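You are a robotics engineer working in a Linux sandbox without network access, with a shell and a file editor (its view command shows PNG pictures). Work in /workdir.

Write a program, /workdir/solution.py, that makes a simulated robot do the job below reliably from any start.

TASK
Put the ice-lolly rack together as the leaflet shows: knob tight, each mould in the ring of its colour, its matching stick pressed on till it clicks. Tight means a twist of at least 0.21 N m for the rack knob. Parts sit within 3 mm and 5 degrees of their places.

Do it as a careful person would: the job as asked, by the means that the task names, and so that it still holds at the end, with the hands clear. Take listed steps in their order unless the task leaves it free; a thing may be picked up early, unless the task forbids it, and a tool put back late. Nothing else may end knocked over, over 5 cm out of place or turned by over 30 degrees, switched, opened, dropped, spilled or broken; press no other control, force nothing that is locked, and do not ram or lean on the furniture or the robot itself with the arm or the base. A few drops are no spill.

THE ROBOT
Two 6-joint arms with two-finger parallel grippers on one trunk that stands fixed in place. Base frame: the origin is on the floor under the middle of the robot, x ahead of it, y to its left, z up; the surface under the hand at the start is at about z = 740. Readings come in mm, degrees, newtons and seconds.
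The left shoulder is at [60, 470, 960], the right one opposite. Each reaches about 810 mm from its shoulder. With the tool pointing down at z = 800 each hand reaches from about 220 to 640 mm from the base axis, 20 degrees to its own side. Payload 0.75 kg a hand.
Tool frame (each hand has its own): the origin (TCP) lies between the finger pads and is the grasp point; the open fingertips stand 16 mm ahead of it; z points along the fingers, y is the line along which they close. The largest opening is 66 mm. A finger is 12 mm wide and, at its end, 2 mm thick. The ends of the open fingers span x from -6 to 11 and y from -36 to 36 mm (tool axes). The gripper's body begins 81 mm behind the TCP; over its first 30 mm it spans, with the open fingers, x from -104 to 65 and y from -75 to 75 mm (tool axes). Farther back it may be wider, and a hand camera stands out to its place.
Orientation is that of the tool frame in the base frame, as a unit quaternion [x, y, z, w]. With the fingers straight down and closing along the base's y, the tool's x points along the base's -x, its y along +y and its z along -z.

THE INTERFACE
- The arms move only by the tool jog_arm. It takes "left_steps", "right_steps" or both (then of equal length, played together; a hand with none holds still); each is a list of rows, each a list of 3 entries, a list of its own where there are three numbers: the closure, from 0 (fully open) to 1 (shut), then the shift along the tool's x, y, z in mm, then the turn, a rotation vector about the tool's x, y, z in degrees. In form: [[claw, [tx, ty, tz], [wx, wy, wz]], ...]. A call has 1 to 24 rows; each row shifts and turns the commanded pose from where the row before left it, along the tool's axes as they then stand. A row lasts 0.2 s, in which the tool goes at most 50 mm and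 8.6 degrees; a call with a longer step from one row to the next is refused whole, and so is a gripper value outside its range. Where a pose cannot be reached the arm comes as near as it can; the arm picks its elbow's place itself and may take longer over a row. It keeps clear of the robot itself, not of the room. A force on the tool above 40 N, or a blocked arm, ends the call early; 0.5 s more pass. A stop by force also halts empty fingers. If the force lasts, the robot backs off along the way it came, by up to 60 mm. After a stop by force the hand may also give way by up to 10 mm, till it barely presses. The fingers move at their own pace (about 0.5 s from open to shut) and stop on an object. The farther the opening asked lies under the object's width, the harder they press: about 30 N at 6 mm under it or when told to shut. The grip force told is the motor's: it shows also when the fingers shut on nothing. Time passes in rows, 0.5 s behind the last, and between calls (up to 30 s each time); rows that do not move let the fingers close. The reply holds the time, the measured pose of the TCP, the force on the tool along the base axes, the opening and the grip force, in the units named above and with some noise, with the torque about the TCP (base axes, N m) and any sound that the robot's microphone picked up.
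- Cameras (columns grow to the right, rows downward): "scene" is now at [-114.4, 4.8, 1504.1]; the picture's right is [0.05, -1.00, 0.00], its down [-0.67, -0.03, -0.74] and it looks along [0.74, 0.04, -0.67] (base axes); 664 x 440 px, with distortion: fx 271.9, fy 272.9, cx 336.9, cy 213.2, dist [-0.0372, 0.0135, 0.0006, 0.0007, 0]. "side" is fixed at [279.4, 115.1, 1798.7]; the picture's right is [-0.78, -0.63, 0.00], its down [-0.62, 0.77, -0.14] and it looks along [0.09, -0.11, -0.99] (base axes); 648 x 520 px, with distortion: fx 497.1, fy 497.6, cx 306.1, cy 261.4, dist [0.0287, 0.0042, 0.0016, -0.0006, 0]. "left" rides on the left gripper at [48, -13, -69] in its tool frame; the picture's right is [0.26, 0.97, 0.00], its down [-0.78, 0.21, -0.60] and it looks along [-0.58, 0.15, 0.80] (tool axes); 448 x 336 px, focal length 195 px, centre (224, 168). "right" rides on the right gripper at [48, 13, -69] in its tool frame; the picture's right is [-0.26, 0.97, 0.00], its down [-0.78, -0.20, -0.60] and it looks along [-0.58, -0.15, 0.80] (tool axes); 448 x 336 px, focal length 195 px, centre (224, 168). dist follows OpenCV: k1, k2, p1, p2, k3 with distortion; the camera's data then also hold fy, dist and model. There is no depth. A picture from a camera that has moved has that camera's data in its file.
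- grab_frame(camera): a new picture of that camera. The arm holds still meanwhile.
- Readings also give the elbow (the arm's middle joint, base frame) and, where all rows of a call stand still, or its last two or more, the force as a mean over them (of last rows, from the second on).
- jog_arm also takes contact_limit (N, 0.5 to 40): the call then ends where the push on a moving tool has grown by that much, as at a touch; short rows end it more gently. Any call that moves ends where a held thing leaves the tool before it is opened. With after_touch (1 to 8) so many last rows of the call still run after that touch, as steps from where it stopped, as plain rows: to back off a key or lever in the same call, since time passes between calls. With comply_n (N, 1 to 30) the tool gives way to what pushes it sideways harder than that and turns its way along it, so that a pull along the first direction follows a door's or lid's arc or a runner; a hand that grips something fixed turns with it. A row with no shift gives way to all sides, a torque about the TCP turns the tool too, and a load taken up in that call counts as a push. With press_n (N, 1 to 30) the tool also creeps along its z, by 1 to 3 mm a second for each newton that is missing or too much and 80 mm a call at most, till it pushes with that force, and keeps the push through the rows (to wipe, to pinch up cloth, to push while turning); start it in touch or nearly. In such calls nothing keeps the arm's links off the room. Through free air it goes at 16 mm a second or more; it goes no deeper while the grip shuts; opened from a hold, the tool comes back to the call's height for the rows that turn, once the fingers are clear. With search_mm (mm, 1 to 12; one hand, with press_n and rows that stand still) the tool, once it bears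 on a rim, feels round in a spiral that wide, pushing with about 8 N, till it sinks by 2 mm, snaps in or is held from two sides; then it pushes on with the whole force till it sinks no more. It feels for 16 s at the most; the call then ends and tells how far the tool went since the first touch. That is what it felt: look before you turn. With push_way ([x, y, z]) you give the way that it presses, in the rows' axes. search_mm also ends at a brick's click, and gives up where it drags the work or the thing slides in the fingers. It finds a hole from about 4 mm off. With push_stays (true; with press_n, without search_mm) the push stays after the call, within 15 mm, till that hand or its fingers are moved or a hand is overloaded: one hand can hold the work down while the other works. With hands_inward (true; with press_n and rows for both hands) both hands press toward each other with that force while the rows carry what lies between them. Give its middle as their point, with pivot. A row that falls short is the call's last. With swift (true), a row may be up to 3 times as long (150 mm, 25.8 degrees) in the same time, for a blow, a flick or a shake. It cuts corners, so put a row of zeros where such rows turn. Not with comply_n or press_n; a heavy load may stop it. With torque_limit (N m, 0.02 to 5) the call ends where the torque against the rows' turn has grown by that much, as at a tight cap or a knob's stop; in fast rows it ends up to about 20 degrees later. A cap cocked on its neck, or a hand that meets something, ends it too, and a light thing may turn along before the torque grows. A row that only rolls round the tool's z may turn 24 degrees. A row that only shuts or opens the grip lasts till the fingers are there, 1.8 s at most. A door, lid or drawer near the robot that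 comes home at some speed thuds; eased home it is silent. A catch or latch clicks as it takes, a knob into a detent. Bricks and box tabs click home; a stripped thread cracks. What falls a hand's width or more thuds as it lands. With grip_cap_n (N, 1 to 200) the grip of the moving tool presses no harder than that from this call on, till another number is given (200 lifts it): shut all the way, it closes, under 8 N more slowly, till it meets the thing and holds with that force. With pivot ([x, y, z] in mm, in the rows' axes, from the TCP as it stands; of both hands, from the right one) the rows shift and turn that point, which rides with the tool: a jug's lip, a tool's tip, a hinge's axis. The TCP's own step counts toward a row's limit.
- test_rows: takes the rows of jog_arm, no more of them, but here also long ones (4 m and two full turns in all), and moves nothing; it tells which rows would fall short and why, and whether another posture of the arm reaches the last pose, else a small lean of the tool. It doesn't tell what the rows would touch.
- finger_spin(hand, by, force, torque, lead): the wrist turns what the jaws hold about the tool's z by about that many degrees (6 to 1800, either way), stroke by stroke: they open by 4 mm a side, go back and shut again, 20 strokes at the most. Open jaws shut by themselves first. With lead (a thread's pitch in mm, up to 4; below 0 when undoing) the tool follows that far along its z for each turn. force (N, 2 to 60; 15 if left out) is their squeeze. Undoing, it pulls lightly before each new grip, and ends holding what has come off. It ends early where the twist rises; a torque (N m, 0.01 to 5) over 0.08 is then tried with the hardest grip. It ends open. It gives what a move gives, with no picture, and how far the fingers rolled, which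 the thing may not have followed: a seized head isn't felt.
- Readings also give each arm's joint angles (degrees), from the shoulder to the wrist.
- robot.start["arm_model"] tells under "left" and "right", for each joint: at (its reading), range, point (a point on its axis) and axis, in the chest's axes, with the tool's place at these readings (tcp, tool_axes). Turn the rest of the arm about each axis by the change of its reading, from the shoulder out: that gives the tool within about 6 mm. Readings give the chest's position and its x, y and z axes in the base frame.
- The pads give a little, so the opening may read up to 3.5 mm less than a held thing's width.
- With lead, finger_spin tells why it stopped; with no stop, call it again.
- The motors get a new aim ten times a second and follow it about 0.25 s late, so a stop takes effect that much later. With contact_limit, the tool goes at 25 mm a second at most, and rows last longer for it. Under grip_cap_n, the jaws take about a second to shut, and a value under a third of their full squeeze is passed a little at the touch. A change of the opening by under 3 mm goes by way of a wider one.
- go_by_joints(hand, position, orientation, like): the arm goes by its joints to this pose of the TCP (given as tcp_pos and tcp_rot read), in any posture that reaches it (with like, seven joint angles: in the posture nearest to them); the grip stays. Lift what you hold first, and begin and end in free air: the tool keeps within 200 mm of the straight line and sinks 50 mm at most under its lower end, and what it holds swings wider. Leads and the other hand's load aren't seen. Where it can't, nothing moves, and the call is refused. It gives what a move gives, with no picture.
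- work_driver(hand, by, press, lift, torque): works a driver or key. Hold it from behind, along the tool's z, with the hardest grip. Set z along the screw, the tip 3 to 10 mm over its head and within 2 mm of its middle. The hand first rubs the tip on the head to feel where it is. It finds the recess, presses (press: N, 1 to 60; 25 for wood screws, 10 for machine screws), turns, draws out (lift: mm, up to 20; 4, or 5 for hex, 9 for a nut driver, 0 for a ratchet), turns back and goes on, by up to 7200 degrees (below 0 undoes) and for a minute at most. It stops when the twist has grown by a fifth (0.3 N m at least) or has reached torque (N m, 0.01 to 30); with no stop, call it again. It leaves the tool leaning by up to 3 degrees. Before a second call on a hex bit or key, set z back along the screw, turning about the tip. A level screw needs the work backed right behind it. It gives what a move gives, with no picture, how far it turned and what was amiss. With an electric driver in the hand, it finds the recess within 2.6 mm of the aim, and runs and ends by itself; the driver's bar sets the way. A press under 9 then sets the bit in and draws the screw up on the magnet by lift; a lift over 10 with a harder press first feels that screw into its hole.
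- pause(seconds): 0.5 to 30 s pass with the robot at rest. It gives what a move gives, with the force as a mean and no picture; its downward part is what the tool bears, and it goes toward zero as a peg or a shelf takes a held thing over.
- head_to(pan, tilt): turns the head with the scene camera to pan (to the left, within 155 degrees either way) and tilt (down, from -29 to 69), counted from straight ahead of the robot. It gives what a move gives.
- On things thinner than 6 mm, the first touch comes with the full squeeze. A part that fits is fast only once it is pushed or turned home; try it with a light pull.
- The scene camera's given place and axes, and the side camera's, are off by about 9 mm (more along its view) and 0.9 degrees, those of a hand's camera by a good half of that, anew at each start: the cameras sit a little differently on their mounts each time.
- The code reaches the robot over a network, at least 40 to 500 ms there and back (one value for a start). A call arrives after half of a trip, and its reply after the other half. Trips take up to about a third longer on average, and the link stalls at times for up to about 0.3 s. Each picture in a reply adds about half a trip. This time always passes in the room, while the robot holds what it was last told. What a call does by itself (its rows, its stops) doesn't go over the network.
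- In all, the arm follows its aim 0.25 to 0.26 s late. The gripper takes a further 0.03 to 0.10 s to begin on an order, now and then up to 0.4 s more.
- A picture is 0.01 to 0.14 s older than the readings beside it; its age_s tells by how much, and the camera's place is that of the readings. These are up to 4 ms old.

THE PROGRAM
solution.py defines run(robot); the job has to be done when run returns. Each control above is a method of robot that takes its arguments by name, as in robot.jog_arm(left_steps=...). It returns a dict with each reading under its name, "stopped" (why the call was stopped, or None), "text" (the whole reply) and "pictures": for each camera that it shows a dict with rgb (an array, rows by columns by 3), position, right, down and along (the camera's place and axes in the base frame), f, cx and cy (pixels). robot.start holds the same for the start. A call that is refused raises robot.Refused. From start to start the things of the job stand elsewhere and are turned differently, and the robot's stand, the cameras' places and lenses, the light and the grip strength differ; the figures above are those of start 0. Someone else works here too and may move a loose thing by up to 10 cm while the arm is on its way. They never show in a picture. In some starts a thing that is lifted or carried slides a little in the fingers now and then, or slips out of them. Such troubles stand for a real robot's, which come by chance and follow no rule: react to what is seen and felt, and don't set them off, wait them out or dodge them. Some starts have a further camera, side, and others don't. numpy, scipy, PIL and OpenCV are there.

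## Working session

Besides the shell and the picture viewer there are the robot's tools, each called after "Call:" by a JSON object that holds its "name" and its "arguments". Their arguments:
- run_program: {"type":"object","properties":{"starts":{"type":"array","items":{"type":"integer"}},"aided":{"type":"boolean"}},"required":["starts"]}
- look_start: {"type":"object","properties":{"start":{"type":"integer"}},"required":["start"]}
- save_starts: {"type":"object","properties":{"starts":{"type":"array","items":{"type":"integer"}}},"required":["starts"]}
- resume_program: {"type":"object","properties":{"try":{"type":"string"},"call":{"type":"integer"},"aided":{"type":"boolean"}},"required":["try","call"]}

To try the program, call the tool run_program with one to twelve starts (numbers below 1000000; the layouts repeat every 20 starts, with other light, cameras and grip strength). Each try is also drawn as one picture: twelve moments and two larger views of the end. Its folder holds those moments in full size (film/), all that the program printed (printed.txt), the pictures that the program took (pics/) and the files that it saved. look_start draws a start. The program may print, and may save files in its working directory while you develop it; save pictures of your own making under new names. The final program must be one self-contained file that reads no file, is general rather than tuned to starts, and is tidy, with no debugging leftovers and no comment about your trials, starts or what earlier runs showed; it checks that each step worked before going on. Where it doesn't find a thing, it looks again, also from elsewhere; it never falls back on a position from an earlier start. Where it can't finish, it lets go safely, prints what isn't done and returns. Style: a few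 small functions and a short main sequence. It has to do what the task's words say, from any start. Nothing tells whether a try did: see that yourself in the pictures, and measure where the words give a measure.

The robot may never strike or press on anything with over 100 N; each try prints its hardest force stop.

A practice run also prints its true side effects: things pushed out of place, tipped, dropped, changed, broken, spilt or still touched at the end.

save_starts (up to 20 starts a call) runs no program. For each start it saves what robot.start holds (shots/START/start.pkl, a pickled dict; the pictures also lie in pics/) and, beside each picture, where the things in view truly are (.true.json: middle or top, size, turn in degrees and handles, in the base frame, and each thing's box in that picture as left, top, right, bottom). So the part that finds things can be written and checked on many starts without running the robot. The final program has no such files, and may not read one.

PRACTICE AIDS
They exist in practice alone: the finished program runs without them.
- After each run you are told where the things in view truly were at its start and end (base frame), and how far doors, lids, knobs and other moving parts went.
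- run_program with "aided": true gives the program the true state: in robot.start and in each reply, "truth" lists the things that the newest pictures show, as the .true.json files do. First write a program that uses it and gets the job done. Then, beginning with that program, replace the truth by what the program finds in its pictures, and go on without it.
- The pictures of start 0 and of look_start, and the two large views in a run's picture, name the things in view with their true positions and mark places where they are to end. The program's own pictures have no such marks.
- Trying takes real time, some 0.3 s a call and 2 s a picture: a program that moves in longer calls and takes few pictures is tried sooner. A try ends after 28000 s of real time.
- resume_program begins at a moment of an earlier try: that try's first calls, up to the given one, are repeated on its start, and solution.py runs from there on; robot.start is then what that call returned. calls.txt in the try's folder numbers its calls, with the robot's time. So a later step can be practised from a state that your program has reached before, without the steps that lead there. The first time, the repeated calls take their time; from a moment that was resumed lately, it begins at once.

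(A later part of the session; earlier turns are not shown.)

View /workdir/v/a.png

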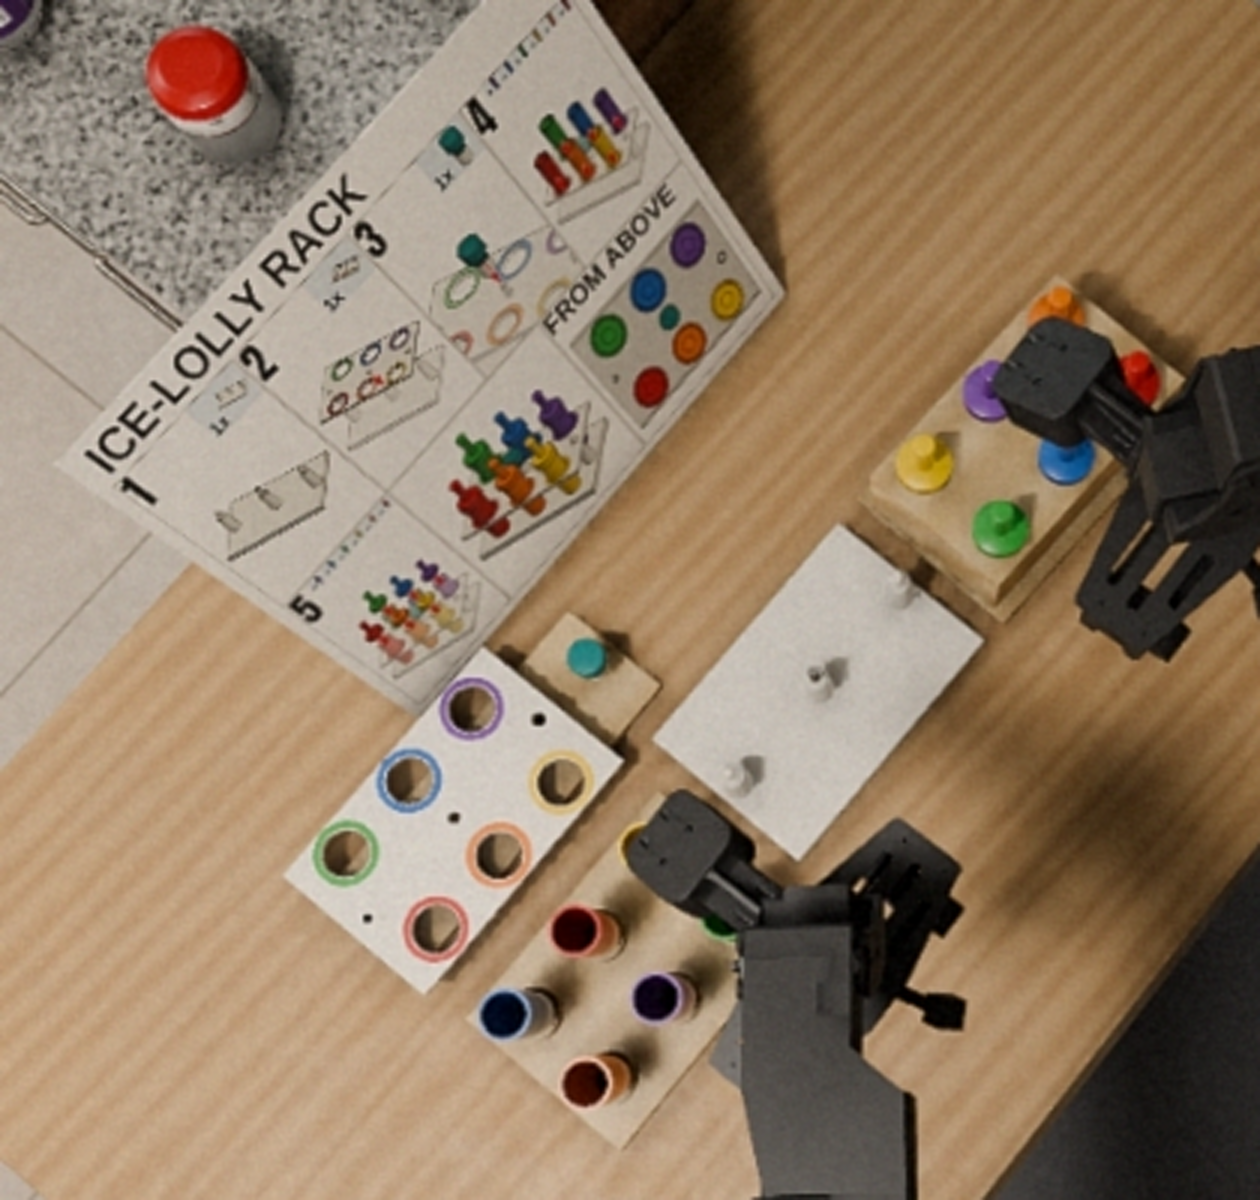

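View /workdir/v/b.png

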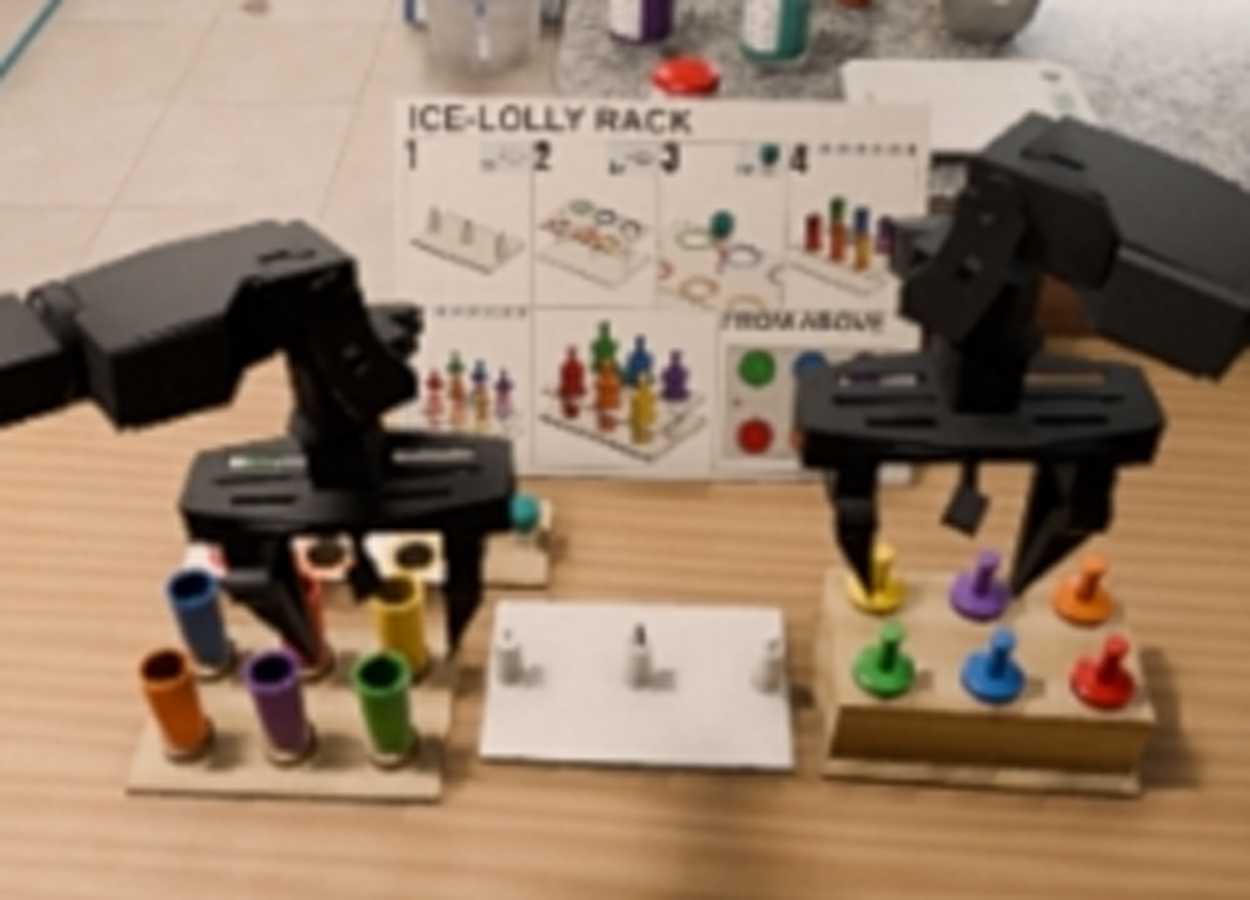

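```bash
cd /workdir; python3 -c "
import json,glob,pickle
for s in range(20):
    T={}
    for f in glob.glob(f'shots/{s}/pics/*.true.json'):
        for t in json.load(open(f))['things']: T[t['name']]=t
    st=pickle.load(open(f'shots/{s}/start.pkl','rb'))
    print('==',s,list(st['pictures']),st['head pan, tilt'],st['left_tcp_pos'],st['right_tcp_pos'],st['pictures']['scene']['position'],st['pictures']['scene']['rgb'].shape,st['pictures']['scene']['f'],st['pictures']['left']['rgb'].shape,st['pictures']['left']['f'])
    for n,t in T.items():
        if 'lolly mould' in n or 'lolly stick' in n: continue
        print('  ',n,t['centre'],t['size'],t['yaw'],t['foot_top_z'])
    print('   M',[(n.split()[0],t['centre'][:2]) for n,t in T.items() if 'lolly mould' in n],[ (t['size'],t['foot_top_z']) for n,t in T.items() if 'lolly mould' in n][0])
    print('   S',[(n.split()[0],t['centre'][:2]) for n,t in T.items() if 'lolly stick' in n],[ (t['size'],t['foot_top_z']) for n,t in T.items() if 'lolly stick' in n][0])
"
```

```text
== 0 ['scene', 'right', 'left', 'side'] [2.9, 42.4] [329.1, 130.5, 988.6] [325.0, -140.2, 1045.5] [-114.4    4.8 1504.1] (440, 664, 3) 271.9 (336, 448, 3) 194.6
   lolly stand [490.0, -4.0, 774.0] [210.0, 140.0, 68.0] -91.0 [740.0, 808.0]
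   lolly rack plate [627.0, 230.0, 770.0] [210.0, 132.0, 5.0] -90.0 [768.0, 773.0]
   rack knob [627.0, 85.0, 767.0] [28.0, 28.0, 38.0] 180.0 [748.0, 786.0]
   mould board [462.0, 230.0, 750.0] [210.0, 145.0, 20.0] -90.0 [740.0, 760.0]
   M [('red', [497.0, 230.0]), ('orange', [427.0, 300.0]), ('yellow', [497.0, 160.0]), ('green', [427.0, 160.0]), ('blue', [497.0, 300.0]), ('purple', [427.0, 230.0])] ([34.0, 34.0, 82.0], [748.0, 830.0])
   S [('red', [446.0, -303.0]), ('orange', [516.0, -307.0]), ('yellow', [522.0, -167.0]), ('green', [452.0, -163.0]), ('blue', [449.0, -233.0]), ('purple', [519.0, -237.0])] ([40.0, 40.0, 89.0], [763.0, 852.0])
== 1 ['scene', 'right', 'left', 'side'] [-1.4, 55.6] [366.9, 200.3, 997.3] [325.8, -716.6, 999.2] [-128.3   -1.9 1484.4] (440, 664, 3) 364.9 (336, 448, 3) 194.6
   lolly stand [458.0, -8.0, 774.0] [210.0, 140.0, 68.0] -86.0 [740.0, 808.0]
   lolly rack plate [627.0, 230.0, 770.0] [210.0, 132.0, 5.0] -90.0 [768.0, 773.0]
   rack knob [627.0, 85.0, 767.0] [28.0, 28.0, 38.0] 180.0 [748.0, 786.0]
   mould board [462.0, 230.0, 750.0] [210.0, 145.0, 20.0] -90.0 [740.0, 760.0]
   M [('red', [497.0, 230.0]), ('orange', [427.0, 300.0]), ('yellow', [497.0, 160.0]), ('green', [427.0, 160.0]), ('blue', [497.0, 300.0]), ('purple', [427.0, 230.0])] ([34.0, 34.0, 82.0], [748.0, 830.0])
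   S [('red', [444.0, -355.0]), ('orange', [512.0, -373.0]), ('yellow', [548.0, -238.0]), ('green', [480.0, -220.0]), ('blue', [462.0, -288.0]), ('purple', [530.0, -306.0])] ([40.0, 40.0, 89.0], [763.0, 852.0])
== 2 ['scene', 'right', 'left', 'side'] [0.5, 47.9] [368.6, 198.3, 1028.0] [316.1, -159.8, 1081.8] [-1.1960e+02  8.0000e-01  1.4954e+03] (440, 664, 3) 313.9 (336, 448, 3) 194.6
   lolly stand [477.0, -15.0, 774.0] [210.0, 140.0, 68.0] -97.0 [740.0, 808.0]
   lolly rack plate [627.0, 230.0, 770.0] [210.0, 132.0, 5.0] -90.0 [768.0, 773.0]
   rack knob [627.0, 85.0, 767.0] [28.0, 28.0, 38.0] 180.0 [748.0, 786.0]
   mould board [468.0, 232.0, 750.0] [210.0, 145.0, 20.0] -91.0 [740.0, 760.0]
   M [('red', [503.0, 232.0]), ('orange', [434.0, 303.0]), ('yellow', [502.0, 162.0]), ('green', [432.0, 163.0]), ('blue', [504.0, 302.0]), ('purple', [433.0, 233.0])] ([34.0, 34.0, 82.0], [748.0, 830.0])
   S [('red', [456.0, -354.0]), ('orange', [525.0, -348.0]), ('yellow', [514.0, -209.0]), ('green', [444.0, -215.0]), ('blue', [450.0, -284.0]), ('purple', [519.0, -279.0])] ([40.0, 40.0, 89.0], [763.0, 852.0])
== 3 ['scene', 'right', 'left', 'side'] [1.8, 54.5] [320.5, 151.0, 1040.1] [369.0, -197.3, 1038.3] [-127.     2.7 1485.9] (440, 664, 3) 271.4 (336, 448, 3) 194.6
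   lolly stand [468.0, -9.0, 774.0] [210.0, 140.0, 68.0] -98.0 [740.0, 808.0]
   lolly rack plate [627.0, 230.0, 770.0] [210.0, 132.0, 5.0] -90.0 [768.0, 773.0]
   rack knob [627.0, 85.0, 767.0] [28.0, 28.0, 38.0] 180.0 [748.0, 786.0]
   stick block [481.0, -276.0, 774.0] [210.0, 145.0, 68.0] -88.0 [740.0, 808.0]
   M [('red', [497.0, 230.0]), ('orange', [427.0, 300.0]), ('yellow', [497.0, 160.0]), ('green', [427.0, 160.0]), ('blue', [497.0, 300.0]), ('purple', [427.0, 230.0])] ([34.0, 34.0, 82.0], [748.0, 830.0])
   S [('red', [448.0, -347.0]), ('orange', [518.0, -345.0]), ('yellow', [514.0, -205.0]), ('green', [444.0, -207.0]), ('blue', [446.0, -277.0]), ('purple', [516.0, -275.0])] ([40.0, 40.0, 89.0], [763.0, 852.0])
== 4 ['scene', 'right', 'left', 'side'] [-1.2, 50.7] [312.8, 167.0, 1069.5] [384.8, -162.9, 958.7] [-122.6   -1.8 1491.3] (440, 664, 3) 357.4 (336, 448, 3) 194.6
   lolly stand [477.0, -16.0, 774.0] [210.0, 140.0, 68.0] -97.0 [740.0, 808.0]
   lolly rack plate [627.0, 230.0, 770.0] [210.0, 132.0, 5.0] -90.0 [768.0, 773.0]
   rack knob [627.0, 85.0, 767.0] [28.0, 28.0, 38.0] 180.0 [748.0, 786.0]
   stick block [469.0, -254.0, 774.0] [210.0, 145.0, 68.0] -93.0 [740.0, 808.0]
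   M [('red', [492.0, 233.0]), ('orange', [420.0, 301.0]), ('yellow', [494.0, 163.0]), ('green', [424.0, 161.0]), ('blue', [490.0, 303.0]), ('purple', [422.0, 231.0])] ([34.0, 34.0, 82.0], [748.0, 830.0])
   S [('red', [430.0, -321.0]), ('orange', [500.0, -325.0]), ('yellow', [508.0, -186.0]), ('green', [438.0, -182.0]), ('blue', [434.0, -252.0]), ('purple', [504.0, -255.0])] ([40.0, 40.0, 89.0], [763.0, 852.0])
== 5 ['scene', 'right', 'left', 'side'] [-1.1, 58.7] [267.1, 114.0, 1071.1] [337.7, -105.5, 1029.0] [-1.3220e+02 -1.4000e+00  1.4802e+03] (440, 664, 3) 267.2 (336, 448, 3) 194.6
   lolly stand [493.0, -18.0, 774.0] [210.0, 140.0, 68.0] -88.0 [740.0, 808.0]
   lolly rack plate [627.0, 230.0, 770.0] [210.0, 132.0, 5.0] -90.0 [768.0, 773.0]
   rack knob [627.0, 85.0, 767.0] [28.0, 28.0, 38.0] 180.0 [748.0, 786.0]
   stick block [470.0, -249.0, 774.0] [210.0, 145.0, 68.0] -93.0 [740.0, 808.0]
   M [('red', [506.0, 231.0]), ('orange', [436.0, 301.0]), ('yellow', [506.0, 161.0]), ('green', [436.0, 161.0]), ('blue', [506.0, 301.0]), ('purple', [436.0, 231.0])] ([34.0, 34.0, 82.0], [748.0, 830.0])
   S [('red', [430.0, -317.0]), ('orange', [500.0, -321.0]), ('yellow', [509.0, -181.0]), ('green', [439.0, -177.0]), ('blue', [435.0, -247.0]), ('purple', [504.0, -251.0])] ([40.0, 40.0, 89.0], [763.0, 852.0])
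== 6 ['scene', 'right', 'left', 'side'] [6.2, 49.2] [297.3, 743.0, 976.5] [281.8, -68.2, 1051.6] [-121.4    9.2 1493.6] (440, 664, 3) 329.1 (336, 448, 3) 194.6
   lolly stand [527.0, 22.0, 774.0] [210.0, 140.0, 68.0] -88.0 [740.0, 808.0]
   lolly rack plate [671.0, 265.0, 770.0] [210.0, 132.0, 5.0] -92.0 [768.0, 773.0]
   rack knob [667.0, 120.0, 767.0] [28.0, 28.0, 38.0] 178.0 [748.0, 786.0]
   stick block [543.0, -219.0, 774.0] [210.0, 145.0, 68.0] -99.0 [740.0, 808.0]
   M [('red', [537.0, 290.0]), ('orange', [461.0, 354.0]), ('yellow', [542.0, 220.0]), ('green', [472.0, 214.0]), ('blue', [531.0, 359.0]), ('purple', [467.0, 284.0])] ([34.0, 34.0, 82.0], [748.0, 830.0])
   S [('red', [498.0, -283.0]), ('orange', [567.0, -294.0]), ('yellow', [588.0, -155.0]), ('green', [519.0, -145.0]), ('blue', [508.0, -214.0]), ('purple', [578.0, -225.0])] ([40.0, 40.0, 89.0], [763.0, 852.0])
== 7 ['scene', 'right', 'left', 'side'] [6.1, 56.8] [426.3, 231.7, 980.1] [333.8, -117.4, 992.4] [-130.2    8.2 1482.7] (440, 664, 3) 365.8 (336, 448, 3) 194.6
   lolly stand [459.0, -12.0, 774.0] [210.0, 140.0, 68.0] -88.0 [740.0, 808.0]
   lolly rack plate [619.0, 218.0, 770.0] [210.0, 132.0, 5.0] -89.0 [768.0, 773.0]
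   rack knob [622.0, 73.0, 767.0] [28.0, 28.0, 38.0] -179.0 [748.0, 786.0]
   mould board [462.0, 230.0, 750.0] [210.0, 145.0, 20.0] -90.0 [740.0, 760.0]
   M [('red', [497.0, 230.0]), ('orange', [427.0, 300.0]), ('yellow', [497.0, 160.0]), ('green', [427.0, 160.0]), ('blue', [497.0, 300.0]), ('purple', [427.0, 230.0])] ([34.0, 34.0, 82.0], [748.0, 830.0])
   S [('red', [448.0, -344.0]), ('orange', [518.0, -340.0]), ('yellow', [509.0, -200.0]), ('green', [439.0, -204.0]), ('blue', [443.0, -274.0]), ('purple', [513.0, -270.0])] ([40.0, 40.0, 89.0], [763.0, 852.0])
== 8 ['scene', 'right', 'left', 'side'] [-3.3, 55.8] [373.0, 189.5, 1017.1] [268.7, -109.7, 1081.2] [-128.7   -4.4 1484.1] (440, 664, 3) 292.6 (336, 448, 3) 194.6
   lolly stand [489.0, -4.0, 774.0] [210.0, 140.0, 68.0] -89.0 [740.0, 808.0]
   lolly rack plate [627.0, 230.0, 770.0] [210.0, 132.0, 5.0] -90.0 [768.0, 773.0]
   rack knob [627.0, 85.0, 767.0] [28.0, 28.0, 38.0] 180.0 [748.0, 786.0]
   mould board [451.0, 233.0, 750.0] [210.0, 145.0, 20.0] -91.0 [740.0, 760.0]
   M [('red', [486.0, 232.0]), ('orange', [417.0, 303.0]), ('yellow', [485.0, 162.0]), ('green', [415.0, 163.0]), ('blue', [487.0, 302.0]), ('purple', [416.0, 233.0])] ([34.0, 34.0, 82.0], [748.0, 830.0])
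   S [('red', [449.0, -316.0]), ('orange', [519.0, -314.0]), ('yellow', [515.0, -174.0]), ('green', [445.0, -176.0]), ('blue', [447.0, -246.0]), ('purple', [517.0, -244.0])] ([40.0, 40.0, 89.0], [763.0, 852.0])
== 9 ['scene', 'right', 'left', 'side'] [-8.6, 37.4] [329.4, 131.5, 1029.7] [333.7, -117.0, 990.5] [-111.3  -14.4 1512.4] (440, 664, 3) 283.1 (336, 448, 3) 194.6
   lolly stand [463.0, -27.0, 774.0] [210.0, 140.0, 68.0] -90.0 [740.0, 808.0]
   lolly rack plate [627.0, 230.0, 770.0] [210.0, 132.0, 5.0] -90.0 [768.0, 773.0]
   rack knob [627.0, 85.0, 767.0] [28.0, 28.0, 38.0] 180.0 [748.0, 786.0]
   stick block [477.0, -267.0, 774.0] [210.0, 145.0, 68.0] -94.0 [740.0, 808.0]
   M [('red', [497.0, 230.0]), ('orange', [427.0, 300.0]), ('yellow', [497.0, 160.0]), ('green', [427.0, 160.0]), ('blue', [497.0, 300.0]), ('purple', [427.0, 230.0])] ([34.0, 34.0, 82.0], [748.0, 830.0])
   S [('red', [437.0, -334.0]), ('orange', [507.0, -339.0]), ('yellow', [517.0, -199.0]), ('green', [447.0, -195.0]), ('blue', [442.0, -264.0]), ('purple', [512.0, -269.0])] ([40.0, 40.0, 89.0], [763.0, 852.0])
== 10 ['scene', 'right', 'left', 'side'] [-0.1, 45.8] [347.5, 690.6, 993.2] [261.5, -125.9, 1075.9] [-1.1750e+02 -1.0000e-01  1.4987e+03] (440, 664, 3) 284.9 (336, 448, 3) 194.6
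   lolly stand [469.0, -62.0, 774.0] [210.0, 140.0, 68.0] -93.0 [740.0, 808.0]
   lolly rack plate [627.0, 180.0, 770.0] [210.0, 132.0, 5.0] -90.0 [768.0, 773.0]
   rack knob [627.0, 35.0, 767.0] [28.0, 28.0, 38.0] 180.0 [748.0, 786.0]
   stick block [496.0, -311.0, 774.0] [210.0, 145.0, 68.0] -80.0 [740.0, 808.0]
   M [('red', [483.0, 188.0]), ('orange', [406.0, 249.0]), ('yellow', [491.0, 118.0]), ('green', [422.0, 110.0]), ('blue', [476.0, 257.0]), ('purple', [414.0, 180.0])] ([34.0, 34.0, 82.0], [748.0, 830.0])
   S [('red', [474.0, -386.0]), ('orange', [542.0, -373.0]), ('yellow', [517.0, -235.0]), ('green', [449.0, -248.0]), ('blue', [461.0, -317.0]), ('purple', [530.0, -304.0])] ([40.0, 40.0, 89.0], [763.0, 852.0])
== 11 ['scene', 'right', 'left', 'side'] [-5.4, 51.5] [329.4, 131.4, 1016.8] [375.9, -182.4, 1003.1] [-123.8   -7.8 1490.1] (440, 664, 3) 331.1 (336, 448, 3) 194.6
   lolly stand [478.0, -31.0, 774.0] [210.0, 140.0, 68.0] -88.0 [740.0, 808.0]
   lolly rack plate [624.0, 223.0, 770.0] [210.0, 132.0, 5.0] -91.0 [768.0, 773.0]
   rack knob [620.0, 78.0, 767.0] [28.0, 28.0, 38.0] 179.0 [748.0, 786.0]
   stick block [486.0, -290.0, 774.0] [210.0, 145.0, 68.0] -98.0 [740.0, 808.0]
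   M [('red', [497.0, 230.0]), ('orange', [427.0, 300.0]), ('yellow', [497.0, 160.0]), ('green', [427.0, 160.0]), ('blue', [497.0, 300.0]), ('purple', [427.0, 230.0])] ([34.0, 34.0, 82.0], [748.0, 830.0])
   S [('red', [441.0, -354.0]), ('orange', [510.0, -364.0]), ('yellow', [530.0, -225.0]), ('green', [461.0, -215.0]), ('blue', [451.0, -285.0]), ('purple', [520.0, -295.0])] ([40.0, 40.0, 89.0], [763.0, 852.0])
== 12 ['scene', 'right', 'left', 'side'] [9.8, 40.1] [324.5, 142.0, 1034.8] [387.3, -157.2, 958.1] [-113.7   16.1 1507.8] (440, 664, 3) 300.4 (336, 448, 3) 194.6
   lolly stand [480.0, -9.0, 774.0] [210.0, 140.0, 68.0] -88.0 [740.0, 808.0]
   lolly rack plate [627.0, 230.0, 770.0] [210.0, 132.0, 5.0] -90.0 [768.0, 773.0]
   rack knob [627.0, 85.0, 767.0] [28.0, 28.0, 38.0] 180.0 [748.0, 786.0]
   stick block [476.0, -283.0, 774.0] [210.0, 145.0, 68.0] -90.0 [740.0, 808.0]
   M [('red', [497.0, 230.0]), ('orange', [427.0, 300.0]), ('yellow', [497.0, 160.0]), ('green', [427.0, 160.0]), ('blue', [497.0, 300.0]), ('purple', [427.0, 230.0])] ([34.0, 34.0, 82.0], [748.0, 830.0])
   S [('red', [440.0, -353.0]), ('orange', [510.0, -353.0]), ('yellow', [511.0, -213.0]), ('green', [441.0, -213.0]), ('blue', [441.0, -283.0]), ('purple', [511.0, -283.0])] ([40.0, 40.0, 89.0], [763.0, 852.0])
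== 13 ['scene', 'right', 'left', 'side'] [3.0, 51.6] [336.6, 110.6, 1033.1] [275.0, -92.9, 1057.1] [-123.7    4.3 1490. ] (440, 664, 3) 362.3 (336, 448, 3) 194.6
   lolly stand [453.0, -10.0, 774.0] [210.0, 140.0, 68.0] -84.0 [740.0, 808.0]
   lolly rack plate [627.0, 230.0, 770.0] [210.0, 132.0, 5.0] -90.0 [768.0, 773.0]
   rack knob [627.0, 85.0, 767.0] [28.0, 28.0, 38.0] 180.0 [748.0, 786.0]
   mould board [461.0, 236.0, 750.0] [210.0, 145.0, 20.0] -87.0 [740.0, 760.0]
   M [('red', [495.0, 238.0]), ('orange', [422.0, 304.0]), ('yellow', [499.0, 168.0]), ('green', [429.0, 165.0]), ('blue', [492.0, 308.0]), ('purple', [426.0, 234.0])] ([34.0, 34.0, 82.0], [748.0, 830.0])
   S [('red', [476.0, -353.0]), ('orange', [544.0, -336.0]), ('yellow', [510.0, -200.0]), ('green', [442.0, -217.0]), ('blue', [459.0, -285.0]), ('purple', [527.0, -268.0])] ([40.0, 40.0, 89.0], [763.0, 852.0])
== 14 ['scene', 'right', 'left', 'side'] [6.5, 52.4] [309.3, 172.8, 1055.1] [334.3, -116.2, 982.8] [-125.     9.5 1488.8] (440, 664, 3) 330.2 (336, 448, 3) 194.6
   lolly stand [462.0, 3.0, 774.0] [210.0, 140.0, 68.0] -89.0 [740.0, 808.0]
   lolly rack plate [627.0, 230.0, 770.0] [210.0, 132.0, 5.0] -90.0 [768.0, 773.0]
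   rack knob [627.0, 85.0, 767.0] [28.0, 28.0, 38.0] 180.0 [748.0, 786.0]
   stick block [484.0, -281.0, 774.0] [210.0, 145.0, 68.0] -92.0 [740.0, 808.0]
   M [('red', [497.0, 230.0]), ('orange', [427.0, 300.0]), ('yellow', [497.0, 160.0]), ('green', [427.0, 160.0]), ('blue', [497.0, 300.0]), ('purple', [427.0, 230.0])] ([34.0, 34.0, 82.0], [748.0, 830.0])
   S [('red', [446.0, -350.0]), ('orange', [516.0, -352.0]), ('yellow', [522.0, -212.0]), ('green', [452.0, -210.0]), ('blue', [449.0, -280.0]), ('purple', [519.0, -282.0])] ([40.0, 40.0, 89.0], [763.0, 852.0])
== 15 ['scene', 'right', 'left', 'side'] [3.1, 58.9] [275.7, 92.1, 1061.1] [335.1, -114.3, 1032.0] [-131.8    4.1 1478.3] (440, 664, 3) 279.7 (336, 448, 3) 194.6
   lolly stand [460.0, -1.0, 774.0] [210.0, 140.0, 68.0] -91.0 [740.0, 808.0]
   lolly rack plate [627.0, 230.0, 770.0] [210.0, 132.0, 5.0] -90.0 [768.0, 773.0]
   rack knob [627.0, 85.0, 767.0] [28.0, 28.0, 38.0] 180.0 [748.0, 786.0]
   stick block [484.0, -309.0, 774.0] [210.0, 145.0, 68.0] -93.0 [740.0, 808.0]
   M [('red', [492.0, 240.0]), ('orange', [415.0, 303.0]), ('yellow', [500.0, 171.0]), ('green', [430.0, 163.0]), ('blue', [484.0, 310.0]), ('purple', [422.0, 233.0])] ([34.0, 34.0, 82.0], [748.0, 830.0])
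   S [('red', [445.0, -377.0]), ('orange', [515.0, -380.0]), ('yellow', [522.0, -240.0]), ('green', [452.0, -237.0]), ('blue', [449.0, -307.0]), ('purple', [519.0, -310.0])] ([40.0, 40.0, 89.0], [763.0, 852.0])
== 16 ['scene', 'right', 'left', 'side'] [-2.4, 46.7] [322.6, 145.9, 1045.2] [369.6, -196.4, 1016.1] [-118.4   -3.7 1497.3] (440, 664, 3) 338.8 (336, 448, 3) 194.6
   lolly stand [472.0, -30.0, 774.0] [210.0, 140.0, 68.0] -88.0 [740.0, 808.0]
   lolly rack plate [627.0, 230.0, 770.0] [210.0, 132.0, 5.0] -90.0 [768.0, 773.0]
   rack knob [627.0, 85.0, 767.0] [28.0, 28.0, 38.0] 180.0 [748.0, 786.0]
   stick block [468.0, -266.0, 774.0] [210.0, 145.0, 68.0] -91.0 [740.0, 808.0]
   M [('red', [500.0, 237.0]), ('orange', [428.0, 304.0]), ('yellow', [503.0, 167.0]), ('green', [433.0, 164.0]), ('blue', [498.0, 307.0]), ('purple', [431.0, 234.0])] ([34.0, 34.0, 82.0], [748.0, 830.0])
   S [('red', [432.0, -335.0]), ('orange', [502.0, -336.0]), ('yellow', [504.0, -196.0]), ('green', [434.0, -195.0]), ('blue', [433.0, -265.0]), ('purple', [503.0, -266.0])] ([40.0, 40.0, 89.0], [763.0, 852.0])
== 17 ['scene', 'right', 'left', 'side'] [-4.6, 41.9] [322.1, 146.7, 1032.4] [271.3, -101.3, 1061.0] [-114.1   -7.4 1505. ] (440, 664, 3) 321.6 (336, 448, 3) 194.6
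   lolly stand [492.0, -18.0, 774.0] [210.0, 140.0, 68.0] -88.0 [740.0, 808.0]
   lolly rack plate [627.0, 230.0, 770.0] [210.0, 132.0, 5.0] -90.0 [768.0, 773.0]
   rack knob [627.0, 85.0, 767.0] [28.0, 28.0, 38.0] 180.0 [748.0, 786.0]
   mould board [462.0, 230.0, 750.0] [210.0, 145.0, 20.0] -90.0 [740.0, 760.0]
   M [('red', [497.0, 230.0]), ('orange', [427.0, 300.0]), ('yellow', [497.0, 160.0]), ('green', [427.0, 160.0]), ('blue', [497.0, 300.0]), ('purple', [427.0, 230.0])] ([34.0, 34.0, 82.0], [748.0, 830.0])
   S [('red', [466.0, -331.0]), ('orange', [536.0, -324.0]), ('yellow', [521.0, -185.0]), ('green', [452.0, -192.0]), ('blue', [459.0, -262.0]), ('purple', [529.0, -254.0])] ([40.0, 40.0, 89.0], [763.0, 852.0])
== 18 ['scene', 'right', 'left', 'side'] [-3.2, 40.8] [324.3, 721.4, 1063.0] [265.5, -115.5, 1073.7] [-113.    -5.2 1506.8] (440, 664, 3) 269.6 (336, 448, 3) 194.6
   lolly stand [471.0, -6.0, 774.0] [210.0, 140.0, 68.0] -93.0 [740.0, 808.0]
   lolly rack plate [627.0, 230.0, 770.0] [210.0, 132.0, 5.0] -90.0 [768.0, 773.0]
   rack knob [627.0, 85.0, 767.0] [28.0, 28.0, 38.0] 180.0 [748.0, 786.0]
   stick block [473.0, -280.0, 774.0] [210.0, 145.0, 68.0] -96.0 [740.0, 808.0]
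   M [('red', [497.0, 230.0]), ('orange', [427.0, 300.0]), ('yellow', [497.0, 160.0]), ('green', [427.0, 160.0]), ('blue', [497.0, 300.0]), ('purple', [427.0, 230.0])] ([34.0, 34.0, 82.0], [748.0, 830.0])
   S [('red', [431.0, -346.0]), ('orange', [500.0, -353.0]), ('yellow', [515.0, -214.0]), ('green', [445.0, -207.0]), ('blue', [438.0, -276.0]), ('purple', [508.0, -284.0])] ([40.0, 40.0, 89.0], [763.0, 852.0])
== 19 ['scene', 'right', 'left', 'side'] [-3.0, 58.2] [367.1, 200.9, 995.6] [274.0, -93.6, 1069.2] [-131.8   -3.9 1480.8] (440, 664, 3) 344.5 (336, 448, 3) 194.6
   lolly stand [458.0, -17.0, 774.0] [210.0, 140.0, 68.0] -92.0 [740.0, 808.0]
   lolly rack plate [627.0, 230.0, 770.0] [210.0, 132.0, 5.0] -90.0 [768.0, 773.0]
   rack knob [627.0, 85.0, 767.0] [28.0, 28.0, 38.0] 180.0 [748.0, 786.0]
   mould board [462.0, 230.0, 750.0] [210.0, 145.0, 20.0] -90.0 [740.0, 760.0]
   M [('red', [497.0, 230.0]), ('orange', [427.0, 300.0]), ('yellow', [497.0, 160.0]), ('green', [427.0, 160.0]), ('blue', [497.0, 300.0]), ('purple', [427.0, 230.0])] ([34.0, 34.0, 82.0], [748.0, 830.0])
   S [('red', [471.0, -357.0]), ('orange', [540.0, -342.0]), ('yellow', [511.0, -205.0]), ('green', [443.0, -220.0]), ('blue', [457.0, -288.0]), ('purple', [526.0, -274.0])] ([40.0, 40.0, 89.0], [763.0, 852.0])
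```

```bash
cd /workdir; python3 -c "
import cv2,numpy as np
for k in range(2):
    ims=[]
    for s in range(k*10,k*10+10):
        im=cv2.imread(f'shots/{s}/pics/000_scene.png')
        h,w=im.shape[:2]
        c=cv2.resize(im[h//2-100:h//2+100,w//2-160:w//2+160],None,fx=2,fy=2,interpolation=cv2.INTER_CUBIC)
        cv2.putText(c,str(s),(5,25),0,1,(0,0,255),2)
        ims.append(c)
    ims+= [ims[0]*0]*2
    cv2.imwrite(f'v/m{k}.png',np.vstack([np.hstack(ims[i*3:i*3+3]) for i in range(4)]))
"
```

```text
(no output)
```

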